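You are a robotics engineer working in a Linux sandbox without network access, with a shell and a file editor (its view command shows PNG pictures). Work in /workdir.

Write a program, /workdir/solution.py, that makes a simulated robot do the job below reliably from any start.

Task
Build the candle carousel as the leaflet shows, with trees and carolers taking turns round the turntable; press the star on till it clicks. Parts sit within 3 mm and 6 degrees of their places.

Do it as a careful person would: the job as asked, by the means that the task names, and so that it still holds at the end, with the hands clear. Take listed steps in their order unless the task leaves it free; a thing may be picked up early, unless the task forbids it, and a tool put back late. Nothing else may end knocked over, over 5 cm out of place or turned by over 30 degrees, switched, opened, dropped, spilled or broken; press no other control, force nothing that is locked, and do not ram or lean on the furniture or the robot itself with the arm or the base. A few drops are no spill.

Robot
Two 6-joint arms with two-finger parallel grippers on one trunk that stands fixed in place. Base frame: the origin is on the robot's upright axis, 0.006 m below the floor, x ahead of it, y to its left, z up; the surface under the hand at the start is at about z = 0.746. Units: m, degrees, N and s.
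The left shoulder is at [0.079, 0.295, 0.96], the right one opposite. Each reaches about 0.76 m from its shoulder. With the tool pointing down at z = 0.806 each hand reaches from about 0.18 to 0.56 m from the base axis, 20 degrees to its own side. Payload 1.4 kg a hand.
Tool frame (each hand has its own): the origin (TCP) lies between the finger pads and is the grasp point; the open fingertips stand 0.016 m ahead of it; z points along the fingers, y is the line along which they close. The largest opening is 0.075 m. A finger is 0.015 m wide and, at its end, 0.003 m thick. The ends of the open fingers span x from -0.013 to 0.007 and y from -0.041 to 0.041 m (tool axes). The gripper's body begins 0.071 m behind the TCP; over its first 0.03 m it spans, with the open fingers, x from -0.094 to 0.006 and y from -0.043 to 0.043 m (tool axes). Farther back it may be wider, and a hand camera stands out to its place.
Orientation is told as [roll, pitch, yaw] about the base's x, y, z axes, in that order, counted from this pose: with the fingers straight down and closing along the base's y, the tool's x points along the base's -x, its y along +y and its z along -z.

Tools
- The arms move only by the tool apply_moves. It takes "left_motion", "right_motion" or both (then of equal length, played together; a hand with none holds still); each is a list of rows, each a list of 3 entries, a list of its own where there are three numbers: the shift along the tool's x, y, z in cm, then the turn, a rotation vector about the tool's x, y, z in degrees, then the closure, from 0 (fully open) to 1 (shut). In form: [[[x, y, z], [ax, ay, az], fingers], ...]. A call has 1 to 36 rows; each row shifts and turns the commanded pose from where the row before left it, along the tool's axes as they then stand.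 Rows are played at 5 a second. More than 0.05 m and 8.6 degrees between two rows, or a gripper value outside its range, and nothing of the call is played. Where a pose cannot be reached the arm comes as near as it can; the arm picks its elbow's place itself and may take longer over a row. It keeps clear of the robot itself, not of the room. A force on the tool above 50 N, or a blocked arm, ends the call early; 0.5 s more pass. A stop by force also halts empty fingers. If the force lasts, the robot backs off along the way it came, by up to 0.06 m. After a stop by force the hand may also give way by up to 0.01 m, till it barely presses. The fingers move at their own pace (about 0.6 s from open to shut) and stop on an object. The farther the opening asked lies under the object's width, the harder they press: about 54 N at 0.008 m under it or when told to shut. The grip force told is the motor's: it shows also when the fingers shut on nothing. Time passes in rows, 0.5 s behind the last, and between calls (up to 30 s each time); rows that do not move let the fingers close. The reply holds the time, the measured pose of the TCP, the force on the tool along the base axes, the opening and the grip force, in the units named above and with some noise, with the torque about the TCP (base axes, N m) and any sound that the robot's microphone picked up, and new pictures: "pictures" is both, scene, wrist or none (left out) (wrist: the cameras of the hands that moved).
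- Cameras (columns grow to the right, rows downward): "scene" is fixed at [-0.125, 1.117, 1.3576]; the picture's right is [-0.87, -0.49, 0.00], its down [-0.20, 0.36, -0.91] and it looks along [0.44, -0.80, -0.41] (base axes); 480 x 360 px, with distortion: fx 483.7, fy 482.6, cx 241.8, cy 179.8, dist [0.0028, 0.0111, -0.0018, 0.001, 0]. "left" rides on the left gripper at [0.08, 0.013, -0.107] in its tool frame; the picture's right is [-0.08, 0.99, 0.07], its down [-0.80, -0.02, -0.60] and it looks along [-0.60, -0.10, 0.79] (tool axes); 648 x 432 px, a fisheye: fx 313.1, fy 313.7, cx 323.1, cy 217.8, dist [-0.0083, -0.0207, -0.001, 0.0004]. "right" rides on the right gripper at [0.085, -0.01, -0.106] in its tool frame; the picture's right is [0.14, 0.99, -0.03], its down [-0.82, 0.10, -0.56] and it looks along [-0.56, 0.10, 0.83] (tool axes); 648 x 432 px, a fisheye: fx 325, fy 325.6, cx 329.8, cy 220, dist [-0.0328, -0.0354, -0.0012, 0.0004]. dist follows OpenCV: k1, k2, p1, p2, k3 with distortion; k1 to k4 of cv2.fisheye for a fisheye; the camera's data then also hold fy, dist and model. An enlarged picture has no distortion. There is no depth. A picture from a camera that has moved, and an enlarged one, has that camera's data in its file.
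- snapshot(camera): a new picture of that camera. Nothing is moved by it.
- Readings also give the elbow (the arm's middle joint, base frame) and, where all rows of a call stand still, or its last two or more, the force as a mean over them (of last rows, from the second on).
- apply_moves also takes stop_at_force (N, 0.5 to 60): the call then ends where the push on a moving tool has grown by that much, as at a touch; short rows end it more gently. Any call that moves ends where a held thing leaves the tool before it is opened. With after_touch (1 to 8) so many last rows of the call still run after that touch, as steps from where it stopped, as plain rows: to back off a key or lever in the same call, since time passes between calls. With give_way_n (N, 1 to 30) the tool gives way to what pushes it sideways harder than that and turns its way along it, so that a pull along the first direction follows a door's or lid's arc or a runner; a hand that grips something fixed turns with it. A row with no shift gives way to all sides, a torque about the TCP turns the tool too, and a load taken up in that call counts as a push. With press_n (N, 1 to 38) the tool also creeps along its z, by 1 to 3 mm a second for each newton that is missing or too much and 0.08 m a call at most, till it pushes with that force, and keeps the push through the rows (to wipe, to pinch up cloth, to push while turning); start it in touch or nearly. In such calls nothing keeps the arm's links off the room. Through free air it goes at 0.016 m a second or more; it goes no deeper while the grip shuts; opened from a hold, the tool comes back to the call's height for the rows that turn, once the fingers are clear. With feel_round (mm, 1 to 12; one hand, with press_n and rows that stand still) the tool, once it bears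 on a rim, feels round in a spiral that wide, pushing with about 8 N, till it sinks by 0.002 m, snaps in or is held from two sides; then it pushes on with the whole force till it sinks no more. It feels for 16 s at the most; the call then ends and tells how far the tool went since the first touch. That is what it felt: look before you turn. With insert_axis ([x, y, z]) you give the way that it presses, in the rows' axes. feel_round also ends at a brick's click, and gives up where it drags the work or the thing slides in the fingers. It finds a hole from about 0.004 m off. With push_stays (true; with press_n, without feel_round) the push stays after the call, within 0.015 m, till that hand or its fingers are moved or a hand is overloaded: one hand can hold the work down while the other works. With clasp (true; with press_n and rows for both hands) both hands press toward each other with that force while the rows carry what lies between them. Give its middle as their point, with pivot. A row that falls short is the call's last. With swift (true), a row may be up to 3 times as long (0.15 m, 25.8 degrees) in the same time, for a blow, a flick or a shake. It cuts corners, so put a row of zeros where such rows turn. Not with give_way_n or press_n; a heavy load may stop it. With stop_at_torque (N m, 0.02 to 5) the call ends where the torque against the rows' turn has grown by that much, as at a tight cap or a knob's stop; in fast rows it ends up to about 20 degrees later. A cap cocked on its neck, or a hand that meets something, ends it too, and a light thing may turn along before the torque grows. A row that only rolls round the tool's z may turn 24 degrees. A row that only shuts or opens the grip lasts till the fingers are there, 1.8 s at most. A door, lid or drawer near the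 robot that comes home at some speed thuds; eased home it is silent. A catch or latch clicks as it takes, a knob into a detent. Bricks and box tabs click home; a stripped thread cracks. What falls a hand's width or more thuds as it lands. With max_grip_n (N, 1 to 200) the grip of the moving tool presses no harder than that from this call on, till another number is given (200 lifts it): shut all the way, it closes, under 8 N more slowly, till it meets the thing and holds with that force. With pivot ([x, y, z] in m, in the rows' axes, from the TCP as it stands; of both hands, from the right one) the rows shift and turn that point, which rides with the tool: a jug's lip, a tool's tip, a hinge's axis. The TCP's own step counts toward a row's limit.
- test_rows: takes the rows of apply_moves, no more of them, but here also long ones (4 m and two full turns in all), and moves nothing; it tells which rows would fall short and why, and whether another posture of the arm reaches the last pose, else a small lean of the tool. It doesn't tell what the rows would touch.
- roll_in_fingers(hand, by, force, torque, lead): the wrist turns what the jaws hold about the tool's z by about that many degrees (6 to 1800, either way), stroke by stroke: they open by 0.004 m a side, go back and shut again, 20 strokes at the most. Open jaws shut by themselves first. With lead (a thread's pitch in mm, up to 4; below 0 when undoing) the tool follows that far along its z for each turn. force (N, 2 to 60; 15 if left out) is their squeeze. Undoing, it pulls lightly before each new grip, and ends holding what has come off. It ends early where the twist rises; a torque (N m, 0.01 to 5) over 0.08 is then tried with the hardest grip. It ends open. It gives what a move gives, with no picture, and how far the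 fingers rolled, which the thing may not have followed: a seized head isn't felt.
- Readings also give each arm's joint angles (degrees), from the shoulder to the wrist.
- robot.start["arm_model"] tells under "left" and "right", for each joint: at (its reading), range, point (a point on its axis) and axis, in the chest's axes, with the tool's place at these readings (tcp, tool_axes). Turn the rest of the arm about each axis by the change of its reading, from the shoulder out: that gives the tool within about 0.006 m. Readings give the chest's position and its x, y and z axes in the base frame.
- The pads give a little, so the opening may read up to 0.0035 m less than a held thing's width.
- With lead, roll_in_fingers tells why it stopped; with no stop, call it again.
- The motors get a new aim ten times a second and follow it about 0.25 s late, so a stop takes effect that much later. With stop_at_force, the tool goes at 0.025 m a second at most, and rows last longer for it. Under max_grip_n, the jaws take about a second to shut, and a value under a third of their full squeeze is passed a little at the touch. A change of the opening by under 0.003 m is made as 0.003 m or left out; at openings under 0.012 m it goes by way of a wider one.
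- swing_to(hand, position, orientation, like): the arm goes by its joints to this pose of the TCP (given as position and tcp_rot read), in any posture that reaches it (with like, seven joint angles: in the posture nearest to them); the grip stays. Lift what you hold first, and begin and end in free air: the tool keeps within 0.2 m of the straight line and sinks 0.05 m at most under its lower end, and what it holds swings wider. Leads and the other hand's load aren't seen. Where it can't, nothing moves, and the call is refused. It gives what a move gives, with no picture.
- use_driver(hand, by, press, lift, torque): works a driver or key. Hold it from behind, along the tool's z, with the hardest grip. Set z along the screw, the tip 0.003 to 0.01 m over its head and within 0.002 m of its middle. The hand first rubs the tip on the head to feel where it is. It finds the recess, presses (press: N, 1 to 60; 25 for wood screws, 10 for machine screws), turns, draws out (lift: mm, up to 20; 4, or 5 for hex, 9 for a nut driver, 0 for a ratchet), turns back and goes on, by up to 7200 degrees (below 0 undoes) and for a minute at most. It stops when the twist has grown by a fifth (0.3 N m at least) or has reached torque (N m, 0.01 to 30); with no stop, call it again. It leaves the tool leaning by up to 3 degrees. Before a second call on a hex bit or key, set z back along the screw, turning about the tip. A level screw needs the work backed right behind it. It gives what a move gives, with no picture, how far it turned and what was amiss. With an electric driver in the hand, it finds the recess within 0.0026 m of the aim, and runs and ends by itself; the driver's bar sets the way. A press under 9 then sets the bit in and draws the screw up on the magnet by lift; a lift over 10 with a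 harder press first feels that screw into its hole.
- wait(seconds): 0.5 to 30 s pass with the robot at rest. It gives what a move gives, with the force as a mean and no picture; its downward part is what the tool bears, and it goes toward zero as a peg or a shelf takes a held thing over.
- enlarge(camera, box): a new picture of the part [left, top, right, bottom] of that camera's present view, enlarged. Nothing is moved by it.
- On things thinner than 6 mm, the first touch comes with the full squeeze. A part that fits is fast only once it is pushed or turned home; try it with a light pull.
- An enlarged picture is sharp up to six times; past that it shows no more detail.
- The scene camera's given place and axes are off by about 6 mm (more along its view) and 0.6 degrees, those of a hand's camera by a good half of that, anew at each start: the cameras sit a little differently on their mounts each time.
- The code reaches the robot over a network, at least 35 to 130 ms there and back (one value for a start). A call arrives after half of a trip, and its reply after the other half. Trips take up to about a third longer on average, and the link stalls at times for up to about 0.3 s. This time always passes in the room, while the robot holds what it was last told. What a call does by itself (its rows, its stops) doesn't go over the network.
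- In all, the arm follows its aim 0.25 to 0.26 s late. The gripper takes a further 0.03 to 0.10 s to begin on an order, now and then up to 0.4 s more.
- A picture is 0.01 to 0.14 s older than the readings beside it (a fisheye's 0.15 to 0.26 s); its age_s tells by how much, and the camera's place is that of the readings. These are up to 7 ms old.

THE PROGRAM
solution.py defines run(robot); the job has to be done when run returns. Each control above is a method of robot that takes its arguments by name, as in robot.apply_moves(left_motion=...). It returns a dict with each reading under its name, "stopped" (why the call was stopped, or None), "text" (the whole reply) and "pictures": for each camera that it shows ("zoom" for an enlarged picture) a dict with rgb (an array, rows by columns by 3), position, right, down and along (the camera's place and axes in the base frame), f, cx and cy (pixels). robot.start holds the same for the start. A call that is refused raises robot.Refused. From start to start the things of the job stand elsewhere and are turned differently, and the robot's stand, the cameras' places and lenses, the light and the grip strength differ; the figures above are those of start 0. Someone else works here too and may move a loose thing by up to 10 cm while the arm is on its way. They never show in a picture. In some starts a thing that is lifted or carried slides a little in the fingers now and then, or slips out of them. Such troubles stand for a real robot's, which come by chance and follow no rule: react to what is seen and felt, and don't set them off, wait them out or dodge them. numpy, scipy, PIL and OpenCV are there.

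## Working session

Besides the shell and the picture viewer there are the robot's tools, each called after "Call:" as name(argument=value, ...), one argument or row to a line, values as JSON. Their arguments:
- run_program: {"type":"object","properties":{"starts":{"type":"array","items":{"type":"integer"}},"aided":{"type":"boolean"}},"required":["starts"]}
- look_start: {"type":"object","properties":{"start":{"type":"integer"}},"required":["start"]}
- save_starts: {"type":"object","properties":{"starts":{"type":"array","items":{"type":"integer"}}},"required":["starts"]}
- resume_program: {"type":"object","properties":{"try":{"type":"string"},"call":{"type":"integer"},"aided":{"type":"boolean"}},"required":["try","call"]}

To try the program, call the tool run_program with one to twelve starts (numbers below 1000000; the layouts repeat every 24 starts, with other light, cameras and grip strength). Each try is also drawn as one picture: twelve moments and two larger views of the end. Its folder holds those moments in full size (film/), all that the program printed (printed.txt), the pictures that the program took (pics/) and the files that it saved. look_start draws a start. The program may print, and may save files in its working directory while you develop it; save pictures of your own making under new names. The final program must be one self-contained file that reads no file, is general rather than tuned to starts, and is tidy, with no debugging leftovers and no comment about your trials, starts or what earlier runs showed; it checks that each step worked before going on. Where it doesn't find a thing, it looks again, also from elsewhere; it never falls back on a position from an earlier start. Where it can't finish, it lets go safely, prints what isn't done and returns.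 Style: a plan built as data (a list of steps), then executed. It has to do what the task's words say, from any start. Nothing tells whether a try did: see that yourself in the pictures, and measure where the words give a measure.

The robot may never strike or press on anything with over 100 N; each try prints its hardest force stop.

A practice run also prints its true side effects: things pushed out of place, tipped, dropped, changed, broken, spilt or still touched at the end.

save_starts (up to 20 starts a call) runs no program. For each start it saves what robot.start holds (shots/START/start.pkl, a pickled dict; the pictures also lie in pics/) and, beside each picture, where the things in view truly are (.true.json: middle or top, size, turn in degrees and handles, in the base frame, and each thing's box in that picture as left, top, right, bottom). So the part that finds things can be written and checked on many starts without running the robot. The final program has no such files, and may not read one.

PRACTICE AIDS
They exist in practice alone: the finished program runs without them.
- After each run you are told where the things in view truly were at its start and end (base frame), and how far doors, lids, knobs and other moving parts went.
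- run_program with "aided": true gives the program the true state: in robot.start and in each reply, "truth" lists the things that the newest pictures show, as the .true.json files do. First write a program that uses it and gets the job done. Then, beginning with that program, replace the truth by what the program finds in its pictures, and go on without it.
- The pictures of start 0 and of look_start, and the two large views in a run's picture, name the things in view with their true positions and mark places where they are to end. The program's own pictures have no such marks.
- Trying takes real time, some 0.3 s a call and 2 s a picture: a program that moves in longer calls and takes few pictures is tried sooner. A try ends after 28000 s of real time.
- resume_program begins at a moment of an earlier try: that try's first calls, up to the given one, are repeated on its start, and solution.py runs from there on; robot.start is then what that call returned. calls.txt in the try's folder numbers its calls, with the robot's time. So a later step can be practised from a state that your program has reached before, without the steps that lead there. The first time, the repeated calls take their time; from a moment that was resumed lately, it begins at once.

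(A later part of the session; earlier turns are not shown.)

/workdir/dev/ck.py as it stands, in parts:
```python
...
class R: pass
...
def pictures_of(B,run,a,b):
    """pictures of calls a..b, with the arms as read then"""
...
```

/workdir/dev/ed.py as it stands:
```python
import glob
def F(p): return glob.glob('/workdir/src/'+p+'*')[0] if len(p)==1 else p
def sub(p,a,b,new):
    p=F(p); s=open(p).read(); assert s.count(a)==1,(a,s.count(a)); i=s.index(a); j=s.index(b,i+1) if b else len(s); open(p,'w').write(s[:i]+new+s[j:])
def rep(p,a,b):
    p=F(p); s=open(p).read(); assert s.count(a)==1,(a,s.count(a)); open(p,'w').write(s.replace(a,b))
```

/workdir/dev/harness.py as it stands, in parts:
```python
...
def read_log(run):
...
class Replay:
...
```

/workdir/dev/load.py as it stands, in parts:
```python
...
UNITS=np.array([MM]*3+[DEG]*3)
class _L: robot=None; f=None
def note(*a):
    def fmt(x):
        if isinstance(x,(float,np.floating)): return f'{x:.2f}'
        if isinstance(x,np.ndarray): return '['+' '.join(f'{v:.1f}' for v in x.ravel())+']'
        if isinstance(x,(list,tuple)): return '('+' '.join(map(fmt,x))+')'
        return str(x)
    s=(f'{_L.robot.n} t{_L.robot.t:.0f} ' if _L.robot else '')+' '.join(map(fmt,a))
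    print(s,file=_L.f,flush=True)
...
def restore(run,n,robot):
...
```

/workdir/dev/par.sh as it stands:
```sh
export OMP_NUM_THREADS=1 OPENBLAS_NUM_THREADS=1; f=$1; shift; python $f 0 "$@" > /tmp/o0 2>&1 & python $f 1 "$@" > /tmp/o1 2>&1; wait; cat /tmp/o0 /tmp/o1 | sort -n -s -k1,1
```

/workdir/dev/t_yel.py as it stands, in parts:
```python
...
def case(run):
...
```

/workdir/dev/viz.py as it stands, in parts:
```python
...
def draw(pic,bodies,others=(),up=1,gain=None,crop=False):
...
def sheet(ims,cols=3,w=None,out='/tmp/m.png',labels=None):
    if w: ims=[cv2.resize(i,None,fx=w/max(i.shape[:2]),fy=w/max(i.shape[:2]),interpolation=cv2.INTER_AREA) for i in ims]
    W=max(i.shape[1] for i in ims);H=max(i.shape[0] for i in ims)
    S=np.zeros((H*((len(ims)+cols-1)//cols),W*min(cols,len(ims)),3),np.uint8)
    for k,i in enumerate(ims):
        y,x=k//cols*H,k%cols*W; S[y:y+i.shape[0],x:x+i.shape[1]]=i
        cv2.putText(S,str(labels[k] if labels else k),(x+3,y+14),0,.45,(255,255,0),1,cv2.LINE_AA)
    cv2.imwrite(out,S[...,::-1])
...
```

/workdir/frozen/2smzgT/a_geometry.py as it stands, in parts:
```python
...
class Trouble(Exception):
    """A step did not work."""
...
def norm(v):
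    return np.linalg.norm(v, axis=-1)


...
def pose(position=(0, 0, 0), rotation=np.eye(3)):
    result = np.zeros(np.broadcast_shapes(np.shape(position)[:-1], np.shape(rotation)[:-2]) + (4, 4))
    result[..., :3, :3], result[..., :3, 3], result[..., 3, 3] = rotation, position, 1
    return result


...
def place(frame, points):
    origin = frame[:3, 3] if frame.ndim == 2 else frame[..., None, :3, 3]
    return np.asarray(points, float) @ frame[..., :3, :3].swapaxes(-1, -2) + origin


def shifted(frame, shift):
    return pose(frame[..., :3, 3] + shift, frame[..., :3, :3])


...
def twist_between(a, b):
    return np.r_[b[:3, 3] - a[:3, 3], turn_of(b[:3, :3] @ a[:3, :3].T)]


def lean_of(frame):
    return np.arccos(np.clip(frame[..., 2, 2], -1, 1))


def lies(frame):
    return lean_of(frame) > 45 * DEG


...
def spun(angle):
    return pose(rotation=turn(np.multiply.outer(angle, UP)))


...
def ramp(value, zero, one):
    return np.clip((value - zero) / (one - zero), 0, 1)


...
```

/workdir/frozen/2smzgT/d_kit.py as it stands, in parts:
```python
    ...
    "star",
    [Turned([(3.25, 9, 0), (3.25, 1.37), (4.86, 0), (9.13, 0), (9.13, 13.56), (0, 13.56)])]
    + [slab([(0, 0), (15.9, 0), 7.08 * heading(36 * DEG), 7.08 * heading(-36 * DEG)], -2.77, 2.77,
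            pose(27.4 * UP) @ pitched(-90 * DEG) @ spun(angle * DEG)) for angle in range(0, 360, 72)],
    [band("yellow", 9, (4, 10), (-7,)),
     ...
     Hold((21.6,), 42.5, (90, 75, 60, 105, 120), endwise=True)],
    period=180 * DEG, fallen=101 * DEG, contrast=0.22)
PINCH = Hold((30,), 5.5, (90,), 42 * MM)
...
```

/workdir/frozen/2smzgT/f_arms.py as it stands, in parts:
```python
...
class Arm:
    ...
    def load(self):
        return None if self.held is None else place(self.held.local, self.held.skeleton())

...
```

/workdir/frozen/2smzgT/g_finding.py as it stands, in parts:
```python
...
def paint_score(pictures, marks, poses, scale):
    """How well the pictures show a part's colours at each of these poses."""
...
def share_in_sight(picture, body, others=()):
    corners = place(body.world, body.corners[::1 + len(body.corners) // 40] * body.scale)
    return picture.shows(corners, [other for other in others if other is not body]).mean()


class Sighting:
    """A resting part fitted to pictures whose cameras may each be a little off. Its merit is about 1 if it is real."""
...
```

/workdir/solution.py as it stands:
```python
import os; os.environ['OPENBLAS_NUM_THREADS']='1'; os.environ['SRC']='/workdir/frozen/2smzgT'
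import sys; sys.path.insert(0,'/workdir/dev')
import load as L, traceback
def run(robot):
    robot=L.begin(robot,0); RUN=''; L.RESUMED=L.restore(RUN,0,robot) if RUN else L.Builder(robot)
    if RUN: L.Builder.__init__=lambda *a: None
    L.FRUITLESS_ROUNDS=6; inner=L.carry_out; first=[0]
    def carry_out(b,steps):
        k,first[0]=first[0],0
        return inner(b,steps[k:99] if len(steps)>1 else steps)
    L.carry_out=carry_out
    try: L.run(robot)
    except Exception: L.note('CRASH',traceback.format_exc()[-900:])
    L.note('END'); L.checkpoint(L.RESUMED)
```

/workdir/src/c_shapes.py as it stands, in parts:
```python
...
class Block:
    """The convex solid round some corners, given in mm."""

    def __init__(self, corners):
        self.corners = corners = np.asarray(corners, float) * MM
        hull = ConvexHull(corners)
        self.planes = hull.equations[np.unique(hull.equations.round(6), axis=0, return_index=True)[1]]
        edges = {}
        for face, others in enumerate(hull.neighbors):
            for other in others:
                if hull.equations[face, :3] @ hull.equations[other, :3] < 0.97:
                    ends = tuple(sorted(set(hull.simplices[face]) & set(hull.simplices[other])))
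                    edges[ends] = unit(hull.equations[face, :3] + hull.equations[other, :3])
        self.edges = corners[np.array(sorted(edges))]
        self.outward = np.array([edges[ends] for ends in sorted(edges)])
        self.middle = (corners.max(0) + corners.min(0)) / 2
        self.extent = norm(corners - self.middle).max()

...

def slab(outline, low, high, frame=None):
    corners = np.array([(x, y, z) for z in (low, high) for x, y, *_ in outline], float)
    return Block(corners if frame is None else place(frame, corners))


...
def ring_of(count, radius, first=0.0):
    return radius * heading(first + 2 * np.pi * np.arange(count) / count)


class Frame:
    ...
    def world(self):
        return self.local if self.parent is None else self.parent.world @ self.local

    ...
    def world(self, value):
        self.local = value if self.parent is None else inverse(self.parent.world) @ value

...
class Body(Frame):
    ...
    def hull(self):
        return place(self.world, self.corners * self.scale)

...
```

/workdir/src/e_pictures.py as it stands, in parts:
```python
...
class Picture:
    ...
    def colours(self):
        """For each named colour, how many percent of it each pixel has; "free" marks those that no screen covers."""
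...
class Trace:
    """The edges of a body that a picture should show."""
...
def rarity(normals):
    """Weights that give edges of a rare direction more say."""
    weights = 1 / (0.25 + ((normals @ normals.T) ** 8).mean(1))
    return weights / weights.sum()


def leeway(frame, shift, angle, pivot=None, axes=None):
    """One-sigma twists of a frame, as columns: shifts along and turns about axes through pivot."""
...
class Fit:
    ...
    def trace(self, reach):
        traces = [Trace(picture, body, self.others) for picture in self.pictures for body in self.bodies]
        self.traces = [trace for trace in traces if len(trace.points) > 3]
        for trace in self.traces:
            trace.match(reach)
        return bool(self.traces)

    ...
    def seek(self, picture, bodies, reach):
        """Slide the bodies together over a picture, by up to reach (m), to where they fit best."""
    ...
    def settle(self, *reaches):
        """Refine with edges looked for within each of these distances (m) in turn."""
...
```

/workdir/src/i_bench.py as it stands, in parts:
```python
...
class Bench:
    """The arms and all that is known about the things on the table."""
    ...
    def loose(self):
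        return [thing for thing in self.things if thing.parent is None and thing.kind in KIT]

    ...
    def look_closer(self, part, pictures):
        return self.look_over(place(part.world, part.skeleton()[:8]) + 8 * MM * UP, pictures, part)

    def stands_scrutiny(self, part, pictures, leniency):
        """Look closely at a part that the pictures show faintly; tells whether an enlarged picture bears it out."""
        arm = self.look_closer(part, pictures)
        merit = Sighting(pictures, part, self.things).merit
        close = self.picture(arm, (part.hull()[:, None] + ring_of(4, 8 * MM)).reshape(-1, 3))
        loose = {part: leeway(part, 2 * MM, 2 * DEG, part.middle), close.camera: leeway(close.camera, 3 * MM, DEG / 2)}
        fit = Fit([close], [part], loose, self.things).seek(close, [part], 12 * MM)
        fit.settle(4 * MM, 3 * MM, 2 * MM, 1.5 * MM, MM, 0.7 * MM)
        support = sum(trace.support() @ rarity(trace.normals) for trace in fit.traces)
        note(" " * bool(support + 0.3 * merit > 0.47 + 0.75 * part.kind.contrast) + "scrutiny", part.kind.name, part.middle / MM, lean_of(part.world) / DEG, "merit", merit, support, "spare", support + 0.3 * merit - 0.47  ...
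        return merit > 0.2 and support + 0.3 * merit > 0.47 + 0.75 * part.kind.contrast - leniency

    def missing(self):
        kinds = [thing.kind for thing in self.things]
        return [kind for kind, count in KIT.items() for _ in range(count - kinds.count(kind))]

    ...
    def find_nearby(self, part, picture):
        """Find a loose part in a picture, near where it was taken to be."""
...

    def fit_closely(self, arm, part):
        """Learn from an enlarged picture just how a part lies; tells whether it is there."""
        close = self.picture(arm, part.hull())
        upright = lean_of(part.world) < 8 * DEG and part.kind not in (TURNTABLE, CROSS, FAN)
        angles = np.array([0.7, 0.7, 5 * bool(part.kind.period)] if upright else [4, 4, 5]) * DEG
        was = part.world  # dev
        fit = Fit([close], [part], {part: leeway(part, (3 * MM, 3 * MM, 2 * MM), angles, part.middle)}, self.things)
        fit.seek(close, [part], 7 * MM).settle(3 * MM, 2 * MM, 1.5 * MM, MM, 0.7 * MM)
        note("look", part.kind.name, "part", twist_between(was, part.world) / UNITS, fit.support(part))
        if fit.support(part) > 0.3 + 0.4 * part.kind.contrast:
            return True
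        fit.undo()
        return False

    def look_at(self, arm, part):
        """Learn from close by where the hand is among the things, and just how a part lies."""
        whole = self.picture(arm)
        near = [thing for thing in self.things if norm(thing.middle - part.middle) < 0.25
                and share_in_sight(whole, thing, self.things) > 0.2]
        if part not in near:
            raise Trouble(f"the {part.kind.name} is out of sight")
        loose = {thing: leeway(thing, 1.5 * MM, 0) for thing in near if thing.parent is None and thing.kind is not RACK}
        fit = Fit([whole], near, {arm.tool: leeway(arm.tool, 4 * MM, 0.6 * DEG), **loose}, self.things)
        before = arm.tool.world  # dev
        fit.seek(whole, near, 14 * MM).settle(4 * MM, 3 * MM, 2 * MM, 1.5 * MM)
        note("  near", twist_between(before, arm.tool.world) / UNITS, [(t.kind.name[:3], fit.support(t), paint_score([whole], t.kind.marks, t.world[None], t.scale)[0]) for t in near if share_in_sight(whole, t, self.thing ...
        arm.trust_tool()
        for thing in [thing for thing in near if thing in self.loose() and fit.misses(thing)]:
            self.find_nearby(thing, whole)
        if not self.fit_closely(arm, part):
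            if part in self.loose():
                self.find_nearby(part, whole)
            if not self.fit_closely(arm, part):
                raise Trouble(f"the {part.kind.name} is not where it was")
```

View /tmp/m.png

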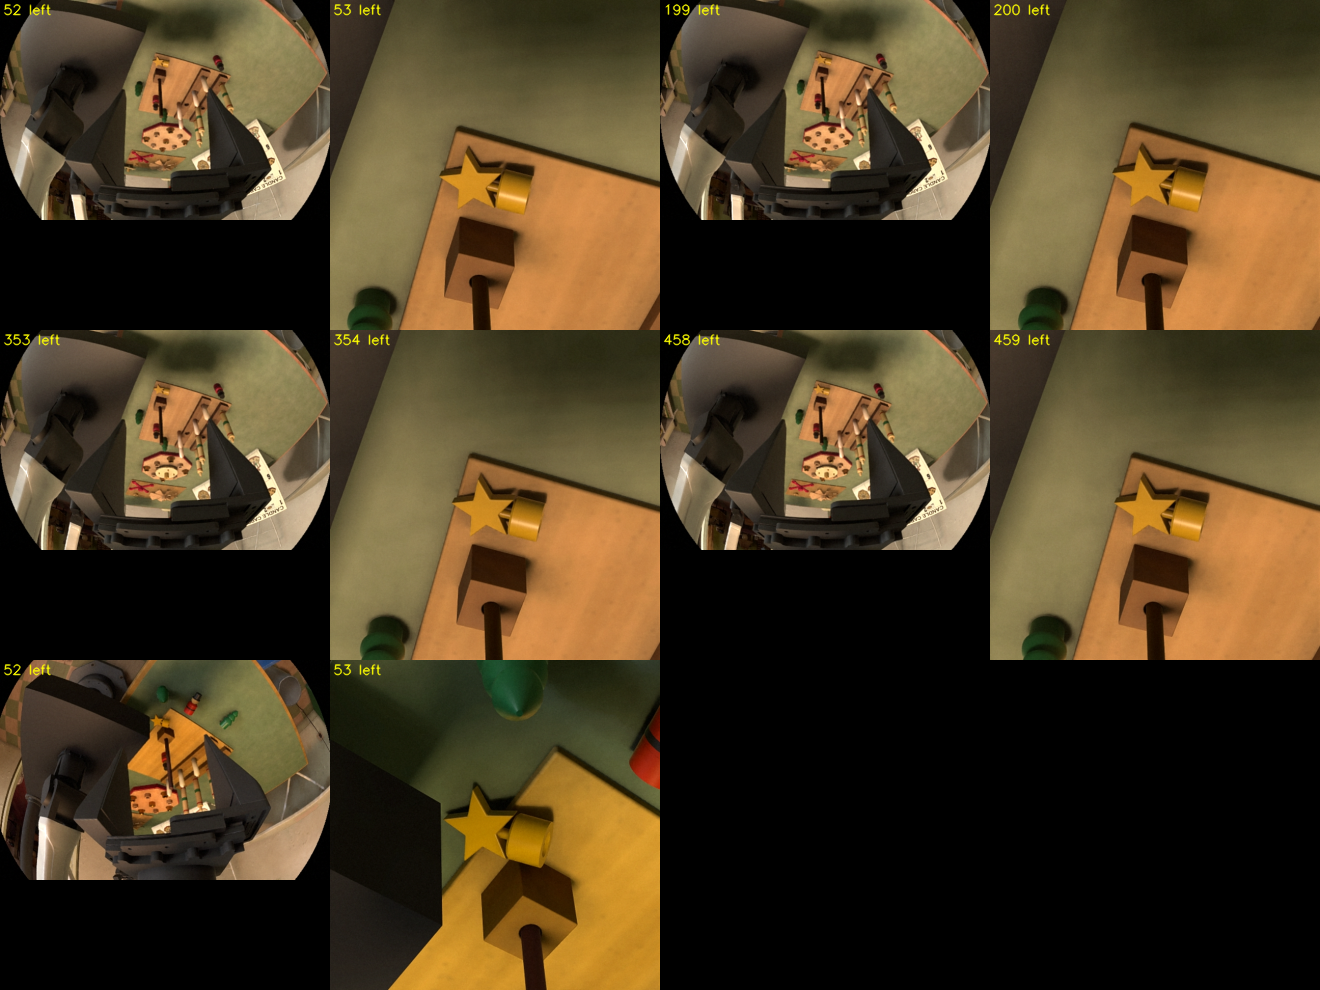

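```bash
cd /workdir/dev; cat > mk_scr.py <<'E'
import os,sys,glob,copy
run=sys.argv[1]
os.environ['SRC']=open(f'/workdir/runs/{run}/solution.py').readline().split("'")[-2]
from ck import *
from harness import End
import load
load._L.f=open('/dev/null','w'); ckp=load.checkpoint; load.checkpoint=lambda B:None
d='/workdir/runs/scr_'+run; os.makedirs(d,exist_ok=True); os.chdir(d)
pic=Bench.picture; scr=Bench.stands_scrutiny
def picture(s,arm,points=None):
    if points is not None and getattr(s,'case',None): s.case=(s.case[0],arm); ckp(s)
    return pic(s,arm,points)
def spy(s,part,P,l):
    s.case=(part,); r=scr(s,part,P,l); s.case=None; return r
Bench.picture=picture; Bench.stands_scrutiny=spy
r=Replay(run,int(sys.argv[2])); load._L.robot=r; load.RESUMED=None; load.FRUITLESS_ROUNDS=9
try: load.run(r)
except End: print(run,'end',r.n)
E
export OPENBLAS_NUM_THREADS=1; (timeout 550 python mk_scr.py 028_start71 480 &  (python mk_scr.py 028_start68 69; python mk_scr.py 028_start67 60; python mk_scr.py 028_start64 51; python mk_scr.py 026_start56 75); wait); ls ../runs/scr_* | wc -l
python - <<'E'
from ed import *
sub('i','    def fit_closely(self','    def look_at(self','')
sub('i','    def stands_scrutiny(self','    def missing(self','''    def fit_closely(self, arm, part, reach):
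        """Fit a part to an enlarged picture, from several headings if need be; gives the share of its edges seen."""
        close = self.picture(arm, (part.hull()[:, None] + ring_of(4, reach / 2)).reshape(-1, 3))
        upright = lean_of(part.world) < 8 * DEG and part.kind not in (TURNTABLE, CROSS, FAN)
        angles = np.array([0.7, 0.7, 5 * bool(part.kind.period)] if upright else [4, 4, 5]) * DEG
        start, middle, trials = part.world, part.middle, []
        for yaw in (0, -14, 14, -28, 28) if lies(start) or part.kind is STAR else (0,):
            part.world = pose(middle) @ spun(yaw * DEG) @ pose(-middle) @ start
            fit = Fit([close], [part], {part: leeway(part, (reach / 2.5,) * 2 + (2 * MM,), angles, middle)}, self.things)
            fit.seek(close, [part], reach).settle(3 * MM, 2.5 * MM, 2 * MM, 1.5 * MM, MM, 0.7 * MM)
            trials.append((sum(trace.support() @ rarity(trace.normals) for trace in fit.traces), part.world))
            if trials[-1][0] > 0.7:
                break
        support, part.world = max(trials, key=lambda trial: trial[0])
        note("  close", part.kind.name, twist_between(start, part.world) / UNITS, [t[0] for t in trials])
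        return support

    def stands_scrutiny(self, part, pictures, leniency):
        """Look closely at a part that the pictures show faintly; tells whether an enlarged picture bears it out."""
        arm = self.look_closer(part, pictures)
        merit, middle = Sighting(pictures, part, self.things).merit, part.middle
        support = self.fit_closely(arm, part, 18 * MM)
        part.world = shifted(part.world, (middle - part.middle) / 2)
        note(" " * bool(support + 0.3 * merit > 0.47 + 0.75 * part.kind.contrast) + "scrutiny", part.kind.name, part.middle / MM, lean_of(part.world) / DEG, "merit", merit, support, "spare", support + 0.3 * merit - 0.47 - 0.75 * part.kind.contrast)
        return merit > 0.2 and support + 0.3 * merit > 0.47 + 0.75 * part.kind.contrast - leniency

''')
sub('i','        if not self.fit_closely(arm, part):\n            if part in',None,'''        before, least = part.world, 0.3 + 0.4 * part.kind.contrast
        if self.fit_closely(arm, part, 7 * MM) < least:
            part.world = before
            if part in self.loose():
                self.find_nearby(part, whole)
            if self.fit_closely(arm, part, 12 * MM) < least:
                part.world = before
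                raise Trouble(f"the {part.kind.name} is not where it was")
''')
E
cat > t_scr.py <<'E'
from ck import *
import load,re
load._L.f=open('/dev/null','w')
for f in sorted(glob.glob('/workdir/runs/scr_*/ck_*'))[int(sys.argv[1])::2]:
    run,n=f.split('/')[-2],int(f.split('_')[-1][:-4])
    r=Replay.__new__(Replay); r.log=read_log(run[4:]); r.n=n; r.t=0; r.until=9999; load._L.robot=r
    B=restore(run,n,r); part,arm=B.case; m=part.middle; w=part.world
    old=[l for l in open(f'/workdir/runs/{run[4:]}/notes.txt') if l.startswith(f'{n+1} ') and 'scrut' in l][0].split('merit')[1].split()[:2]
    s=B.fit_closely(arm,part,18*MM); print(run[-2:],n,part.kind.name,(m/MM).round(),'merit/old',*old,'new %.2f'%s,'shift %.0f turn %.0f'%(norm(part.middle-m)/MM,norm(twist_between(w,part.world)[3:])/DEG),'OK'*bool(s+.3*float(old[0])>.47+.75*part.kind.contrast))
E
sh par.sh t_scr.py
```

```text
0Traceback (most recent call last):
  File "/workdir/dev/mk_scr.py", line 8, in <module>
    d='/workdir/runs/scr_'+run; os.makedirs(d,exist_ok=True); os.chdir(d)
      ~~~~~~~~~~~~~~~~~~~~^~~~
TypeError: can only concatenate str (not "function") to str
Traceback (most recent call last):
  File "/workdir/dev/mk_scr.py", line 8, in <module>
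    d='/workdir/runs/scr_'+run; os.makedirs(d,exist_ok=True); os.chdir(d)
      ~~~~~~~~~~~~~~~~~~~~^~~~
TypeError: can only concatenate str (not "function") to str
Traceback (most recent call last):
  File "/workdir/dev/mk_scr.py", line 8, in <module>
    d='/workdir/runs/scr_'+run; os.makedirs(d,exist_ok=True); os.chdir(d)
      ~~~~~~~~~~~~~~~~~~~~^~~~
TypeError: can only concatenate str (not "function") to str
Traceback (most recent call last):
  File "/workdir/dev/mk_scr.py", line 8, in <module>
    d='/workdir/runs/scr_'+run; os.makedirs(d,exist_ok=True); os.chdir(d)
      ~~~~~~~~~~~~~~~~~~~~^~~~
TypeError: can only concatenate str (not "function") to str
Traceback (most recent call last):
  File "/workdir/dev/mk_scr.py", line 8, in <module>
    d='/workdir/runs/scr_'+run; os.makedirs(d,exist_ok=True); os.chdir(d)
      ~~~~~~~~~~~~~~~~~~~~^~~~
TypeError: can only concatenate str (not "function") to str
ls: cannot access '../runs/scr_*': No such file or directory
```

```bash
cd /workdir/dev; sed -i 's/^import load$/import load; run=sys.argv[1]/' mk_scr.py; export OPENBLAS_NUM_THREADS=1; (timeout 520 python mk_scr.py 028_start71 480 &  (python mk_scr.py 028_start68 69; python mk_scr.py 028_start67 60; python mk_scr.py 028_start64 51; python mk_scr.py 026_start56 75); wait) 2>&1 | tail; ls ../runs/scr_* | wc -l; sh par.sh t_scr.py
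```

```text
028_start68 end 69
028_start67 end 60
Could not find the parts: there is no place to look from.
028_start64 end 51
026_start56 end 75
51
56 44 pillar [434. 319. 805.] merit/old 0.70 0.80 new 0.86 shift 2 turn 0 OK
56 50 tree [250. 200. 766.] merit/old 0.76 0.62 new 0.60 shift 5 turn 1 OK
56 60 star [ 436. -323.  772.] merit/old 0.00 0.15 new 0.21 shift 22 turn 19 
56 74 star [228. 317. 746.] merit/old 0.81 0.74 new 0.74 shift 3 turn 5 OK
56 47 pillar [415. 208. 808.] merit/old 0.60 0.73 new 0.78 shift 2 turn 0 OK
56 53 star [ 500. -314.  750.] merit/old 0.32 0.22 new 0.25 shift 19 turn 28 
56 67 star [ 440. -304.  753.] merit/old 0.06 0.25 new 0.29 shift 14 turn 27 
64 50 turntable [ 477. -382.  772.] merit/old 0.79 0.91 new 0.91 shift 2 turn 0 OK
64 47 candle [506. 163. 784.] merit/old 0.82 0.73 new 0.75 shift 6 turn 1 OK
67 46 candle [468. 216. 774.] merit/old 0.64 0.92 new 0.96 shift 3 turn 0 OK
67 52 star [338. 289. 746.] merit/old 0.88 0.71 new 0.71 shift 6 turn 11 OK
67 58 pillar [501. 322. 803.] merit/old 0.79 0.81 new 0.81 shift 1 turn 0 OK
67 43 pillar [500. 281. 803.] merit/old 0.29 0.81 new 0.85 shift 3 turn 0 OK
67 49 candle [463. 329. 773.] merit/old 0.63 0.92 new 0.91 shift 2 turn 1 OK
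67 55 candle [461. 385. 774.] merit/old 0.66 0.89 new 0.88 shift 2 turn 0 OK
68 46 candle [364. 425. 779.] merit/old 0.44 0.92 new 0.89 shift 3 turn 0 OK
68 52 star [209. 410. 750.] merit/old 0.84 0.26 new 0.40 shift 5 turn 13 OK
68 67 star [ 406. -255.  764.] merit/old 0.49 0.23 new 0.24 shift 18 turn 27 
68 43 fan [ 426. -213.  772.] merit/old 1.02 0.85 new 0.85 shift 2 turn 0 OK
68 49 spindle [243. 391. 824.] merit/old 1.10 0.96 new 0.95 shift 3 turn 0 OK
68 60 star [ 347. -238.  757.] merit/old 0.24 0.21 new 0.21 shift 3 turn 5 
71 128 tree [309. 180. 761.] merit/old 0.77 0.69 new 0.61 shift 6 turn 0 OK
71 140 candle [331. 354. 775.] merit/old 0.00 0.86 new 0.87 shift 1 turn 0 OK
71 168 candle [146.  75. 773.] merit/old 0.00 0.25 new 0.28 shift 0 turn 0 
71 207 star [214. 340. 747.] merit/old 0.74 0.21 new 0.32 shift 3 turn 13 
71 219 candle [ 357. -549.  777.] merit/old 0.00 0.10 new 0.14 shift 2 turn 11 
71 230 candle [332. 356. 775.] merit/old 0.41 0.83 new 0.86 shift 3 turn 0 OK
71 246 star [400. 332. 751.] merit/old 0.00 0.21 new 0.34 shift 6 turn 14 
71 52 star [215. 347. 748.] merit/old 0.63 0.18 new 0.42 shift 7 turn 17 
71 63 star [ 543. -268.  745.] merit/old 0.14 0.21 new 0.22 shift 11 turn 2 
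71 74 star [ 489. -256.  758.] merit/old 0.36 0.15 new 0.16 shift 8 turn 7 
71 125 star [212. 339. 743.] merit/old 0.53 0.56 new 0.57 shift 2 turn 4 OK
71 131 candle [ 362. -354.  748.] merit/old 0.23 0.36 new 0.85 shift 13 turn 2 OK
71 148 candle [ 360. -571.  765.] merit/old 0.00 0.09 new 0.14 shift 14 turn 0 
71 199 star [211. 342. 748.] merit/old 0.67 0.36 new 0.40 shift 2 turn 7 
71 216 star [214. 342. 749.] merit/old 0.59 0.38 new 0.47 shift 3 turn 11 OK
71 227 star [219. 323. 760.] merit/old 0.00 0.21 new 0.30 shift 16 turn 17 
71 238 star [219. 350. 742.] merit/old 0.32 0.14 new 0.39 shift 20 turn 27 
71 49 candle [363. 195. 775.] merit/old 0.43 0.91 new 0.91 shift 2 turn 0 OK
71 55 turntable [ 359. -367.  757.] merit/old 0.72 0.91 new 0.91 shift 2 turn 0 OK
71 66 candle [ 32. 426. 747.] merit/old 0.00 0.43 new 0.45 shift 5 turn 1 
71 81 star [214. 346. 744.] merit/old 0.74 0.63 new 0.62 shift 3 turn 3 OK
```

```bash
cd /workdir/dev; cat > q.py <<'E'
from ck import *
import load,re
ims=[]
for run,n in (('71',52),('71',199),('68',52),('71',207),('71',238),('71',131)):
    run='scr_028_start'+run
    r=Replay.__new__(Replay); r.log=read_log(run[4:]); r.n=n; r.t=0; r.until=9999; load._L.robot=r
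    B=restore(run,n,r); part,arm=B.case
    s=B.fit_closely(arm,part,18*MM); r.n=n; p=B.picture(arm,part.hull()); ims.append(draw(p,[part],B.things,up=2,crop=True)); print(len(Trace(p,part,B.things).points),len(Trace(p,part).points),lean_of(part.world)/DEG,part.world[2,:3],p.rgb.shape,norm(p.camera.position-part.middle),B.scale)
sheet(ims,3,420)
E
python q.py
```

```text
53 t0   close star [-4.3 0.3 -1.7 -5.2 -3.4 16.1] (0.22 0.19 0.38 0.20 0.42)
201 257 97.64041007720927 [ 0.87 -0.47 -0.13] (648, 648, 3) 0.39126044028672446 0.9363193050398025
200 t0   close star [0.0 1.0 -1.1 -5.0 -3.6 2.7] (0.40 0.17 0.25 0.19 0.14)
218 268 92.73806087969433 [-0.83  0.56 -0.05] (648, 648, 3) 0.3854055716084062 0.9363193050398025
53 t0   close star [-1.6 -1.8 0.2 5.4 -4.4 -11.3] (0.27 0.40 0.16 0.16 0.14)
318 325 103.63178202253548 [-0.97  0.06 -0.24] (648, 648, 3) 0.38784708922673183 1.0533041633890037
208 t0   close star [-3.2 5.7 -3.1 2.3 6.9 10.9] (0.32 0.23 0.28 0.14 0.20)
158 264 81.44607607546564 [-0.82  0.55  0.15] (648, 648, 3) 0.3893860395412158 0.9363193050398025
239 t0   close star [-9.7 -18.5 -4.2 9.6 -2.3 25.6] (0.16 0.20 0.21 0.22 0.39)
187 279 87.96584834175648 [0.93 0.35 0.04] (648, 648, 3) 0.3830422537444449 0.9363193050398025
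132 t0   close candle [10.0 -8.7 0.7 0.0 0.5 -1.7] (0.85)
17 112 88.28743896099341 [-1.    0.    0.03] (648, 648, 3) 0.3954802420211794 0.9363193050398025
```

View /tmp/m.png

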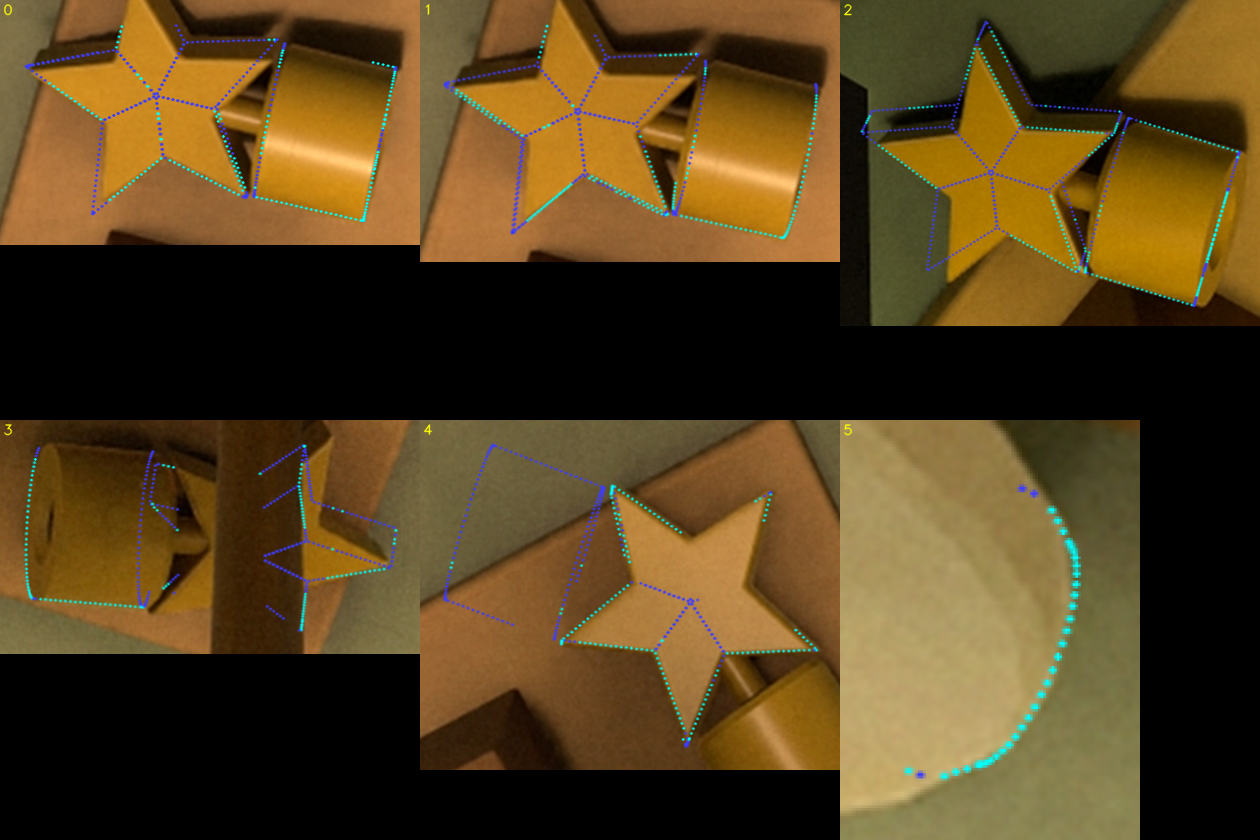

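```bash
cd /workdir/dev; python - <<'E'
from ed import *
rep('c','''    """The convex solid round some corners, given in mm."""

    def __init__(self, corners):''','''    """The convex solid round some corners, given in mm. No edges show at the corners whose indices are in buried."""

    def __init__(self, corners, buried=()):''')
rep('c','''                if hull.equations[face, :3] @ hull.equations[other, :3] < 0.97:
                    ends = tuple(sorted(set(hull.simplices[face]) & set(hull.simplices[other])))
''','''                ends = tuple(sorted(set(hull.simplices[face]) & set(hull.simplices[other])))
                if hull.equations[face, :3] @ hull.equations[other, :3] < 0.97 and set(buried).isdisjoint(ends):
''')
rep('c','def slab(outline, low, high, frame=None):','def slab(outline, low, high, frame=None, buried=()):')
rep('c','return Block(corners if frame is None else place(frame, corners))','return Block(corners if frame is None else place(frame, corners), buried)')
rep('d','(9.13, 13.56), (0, 13.56)])]','(9.13, 13.56), (1.5, 13.56, 0), (1.5, 21, 0), (0, 21)])]')
rep('d','@ spun(angle * DEG)) for angle in range(0, 360, 72)],','@ spun(angle * DEG), (0, 4)) for angle in range(0, 360, 72)],')
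rep('d','fallen=101 * DEG, contrast=0.22','fallen=101 * DEG, contrast=0.26')
rep('i','if upright else [4, 4, 5]) * DEG\n        start','if upright else [7, 7, 7]) * DEG\n        start')
rep('i','''            trials.append((sum(trace.support() @ rarity(trace.normals) for trace in fit.traces), part.world))
            if trials[-1][0] > 0.7:
''','''            support = sum(t.support() @ rarity(t.normals) * ramp(len(t.points), 0, 50) for t in fit.traces)
            trials.append((support, part.world))
            if support > 0.7:
''')
rep('i','''            fit = Fit([close], [part], {part: leeway(part, (reach / 2.5,) * 2 + (2 * MM,), angles, middle)}, self.things)
''','''            fit = Fit([close], [part], {part: leeway(part, shifts, angles, middle)}, self.things)
''')
rep('i','''        start, middle, trials = part.world, part.middle, []
''','''        shifts, start, middle, trials = reach * np.array([0.4, 0.4, 0.27]), part.world, part.middle, []
''')
E
sh par.sh t_scr.py | grep 'star\| 131 '; (sh par.sh t_find3.py > /tmp/find3.txt; cat /tmp/find3.txt | grep 'star\|MISS\|E[0-9]\|NORACK\|Err')
```

```text
56 60 star [ 436. -323.  772.] merit/old 0.00 0.15 new 0.16 shift 18 turn 14 
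56 74 star [228. 317. 746.] merit/old 0.81 0.74 new 0.93 shift 3 turn 5 OK
56 53 star [ 500. -314.  750.] merit/old 0.32 0.22 new 0.29 shift 3 turn 5 
56 67 star [ 440. -304.  753.] merit/old 0.06 0.25 new 0.30 shift 11 turn 31 
67 52 star [338. 289. 746.] merit/old 0.88 0.71 new 0.87 shift 6 turn 11 OK
68 52 star [209. 410. 750.] merit/old 0.84 0.26 new 0.87 shift 5 turn 16 OK
68 67 star [ 406. -255.  764.] merit/old 0.49 0.23 new 0.26 shift 9 turn 16 
68 60 star [ 347. -238.  757.] merit/old 0.24 0.21 new 0.23 shift 19 turn 18 
71 207 star [214. 340. 747.] merit/old 0.74 0.21 new 0.40 shift 4 turn 15 
71 246 star [400. 332. 751.] merit/old 0.00 0.21 new 0.31 shift 3 turn 34 
71 52 star [215. 347. 748.] merit/old 0.63 0.18 new 0.64 shift 11 turn 17 OK
71 63 star [ 543. -268.  745.] merit/old 0.14 0.21 new 0.27 shift 11 turn 3 
71 74 star [ 489. -256.  758.] merit/old 0.36 0.15 new 0.23 shift 6 turn 11 
71 125 star [212. 339. 743.] merit/old 0.53 0.56 new 0.79 shift 2 turn 4 OK
71 131 candle [ 362. -354.  748.] merit/old 0.23 0.36 new 0.50 shift 11 turn 2 
71 199 star [211. 342. 748.] merit/old 0.67 0.36 new 0.64 shift 6 turn 6 OK
71 216 star [214. 342. 749.] merit/old 0.59 0.38 new 0.55 shift 3 turn 14 OK
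71 227 star [219. 323. 760.] merit/old 0.00 0.21 new 0.36 shift 23 turn 3 
71 238 star [219. 350. 742.] merit/old 0.32 0.14 new 0.52 shift 20 turn 30 
71 81 star [214. 346. 744.] merit/old 0.74 0.63 new 0.77 shift 3 turn 3 OK
0 011 26 s   cand m0.67 n3 l0; cand m0.62 n3 l0; pill m0.32 n3 l90 E453;
0 019 17 s   turn m0.95 n1 l1 E15;
1 011 26 s   cand m0.74 n3 l0; cand m0.60 n3 l0; spin m0.60 n1 l1 E300; cand m0.54 n3 l0; caro m0.45 n3 l1;
2 022 16 s   spin m0.66 n3 l90 E201;
5 011 20 s   pill m0.42 n2 l89 E391;
5 020 23 s   pill m0.71 n4 l0; MISSING turntable
9 011 14 s   turn m0.85 n3 l19 E15; cand m0.87 n1 l0;
13 014 16 s   star m0.32 n1 l0?;
15 014 18 s   turn m1.15 n3 l1 E19; spin m0.76 n2 l1 E14; caro m1.04 n3 l0 E16; caro m0.98 n3 l1 E15;
17 014 24 s   turn m0.78 n3 l20 E19; tree m1.05 n3 l0 E15; caro m0.92 n3 l1 E15; caro m0.91 n3 l1 E15; pill m0.74 n3 l1; tree m0.63 n2 l0; pill m0.60 n3 l1; cand m0.53 n2 l0;
18 020 27 s   caro m0.74 n4 l1; turn m0.73 n2 l23 E15; caro m0.73 n4 l88;
18 024 33 s   tree m0.73 n4 l1; turn m0.72 n2 l23 E16; caro m0.70 n2 l95 E14;
23 014 41 s   pill m0.99 n1 l1; caro m1.02 n1 l0 E22; cand m0.71 n2 l0; cand m0.71 n2 l0; tree m0.70 n3 l0; pill m0.69 n2 l0; cand m0.66 n1 l0; turn m0.61 n3 l23 E15;
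28 022 20 s   turn m0.90 n1 l1; caro m1.28 n4 l1 E15; cand m0.74 n4 l0; cand m0.58 n4 l0;
42 021 16 s   turn m0.79 n2 l18 E16;
42 022 21 s   turn m0.89 n2 l23 E17;
```

```bash
cd /workdir/dev; cat > q.py <<'E'
from ck import *
B=restore('028_start71',293,R()); P=[p for p in pictures_of(B,'028_start71',266,293) if p.lens is not None]
ims=[]
for c in [t for t in B.things if t.kind is CANDLE]:
    print((c.middle/MM).round(),[(p.call,round(share_in_sight(p,c,B.things),1),round(float(paint_score([p],c.kind.marks,c.world[None],c.scale)[0]),2)) for p in P if share_in_sight(p,c,B.things)>.3].__repr__().replace('np.float64',''))
for p in P[:4]:
    ims.append(draw(p,[t for t in B.things if t.kind in(CANDLE,PILLAR)],B.things)[:260,60:560]); ims.append(np.dstack([p.colours()['white']*2]*3)[:260,60:560])
sheet(ims,2)
E
python q.py
```

```text
[335. 233. 775.] [(268, (0.6), 0.5), (270, (0.5), 0.48), (273, (0.7), 0.68), (275, (0.7), 0.03), (280, (0.7), -0.28), (284, (0.7), -0.25), (287, (0.7), 0.7), (291, (0.5), 0.75), (293, (0.5), 0.77)]
[362. 192. 773.] [(273, (0.5), 0.78), (275, (0.4), 0.24), (280, (0.5), -0.13), (284, (0.5), -0.24), (287, (0.5), 0.59)]
[343. 295. 780.] [(268, (0.5), 0.5), (270, (0.5), 0.69), (273, (0.5), 0.6), (275, (0.5), 0.07), (280, (0.5), -0.0), (284, (0.5), -0.1), (287, (0.5), 0.36), (291, (0.5), 0.64), (293, (0.5), 0.66)]
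[331. 354. 776.] [(268, (0.5), 0.01), (270, (0.5), 0.17), (273, (0.5), 0.1), (275, (0.5), -0.04), (280, (0.5), -0.05), (284, (0.5), 0.09), (287, (0.5), 0.49), (291, (0.5), 0.16), (293, (0.5), 0.14)]
```

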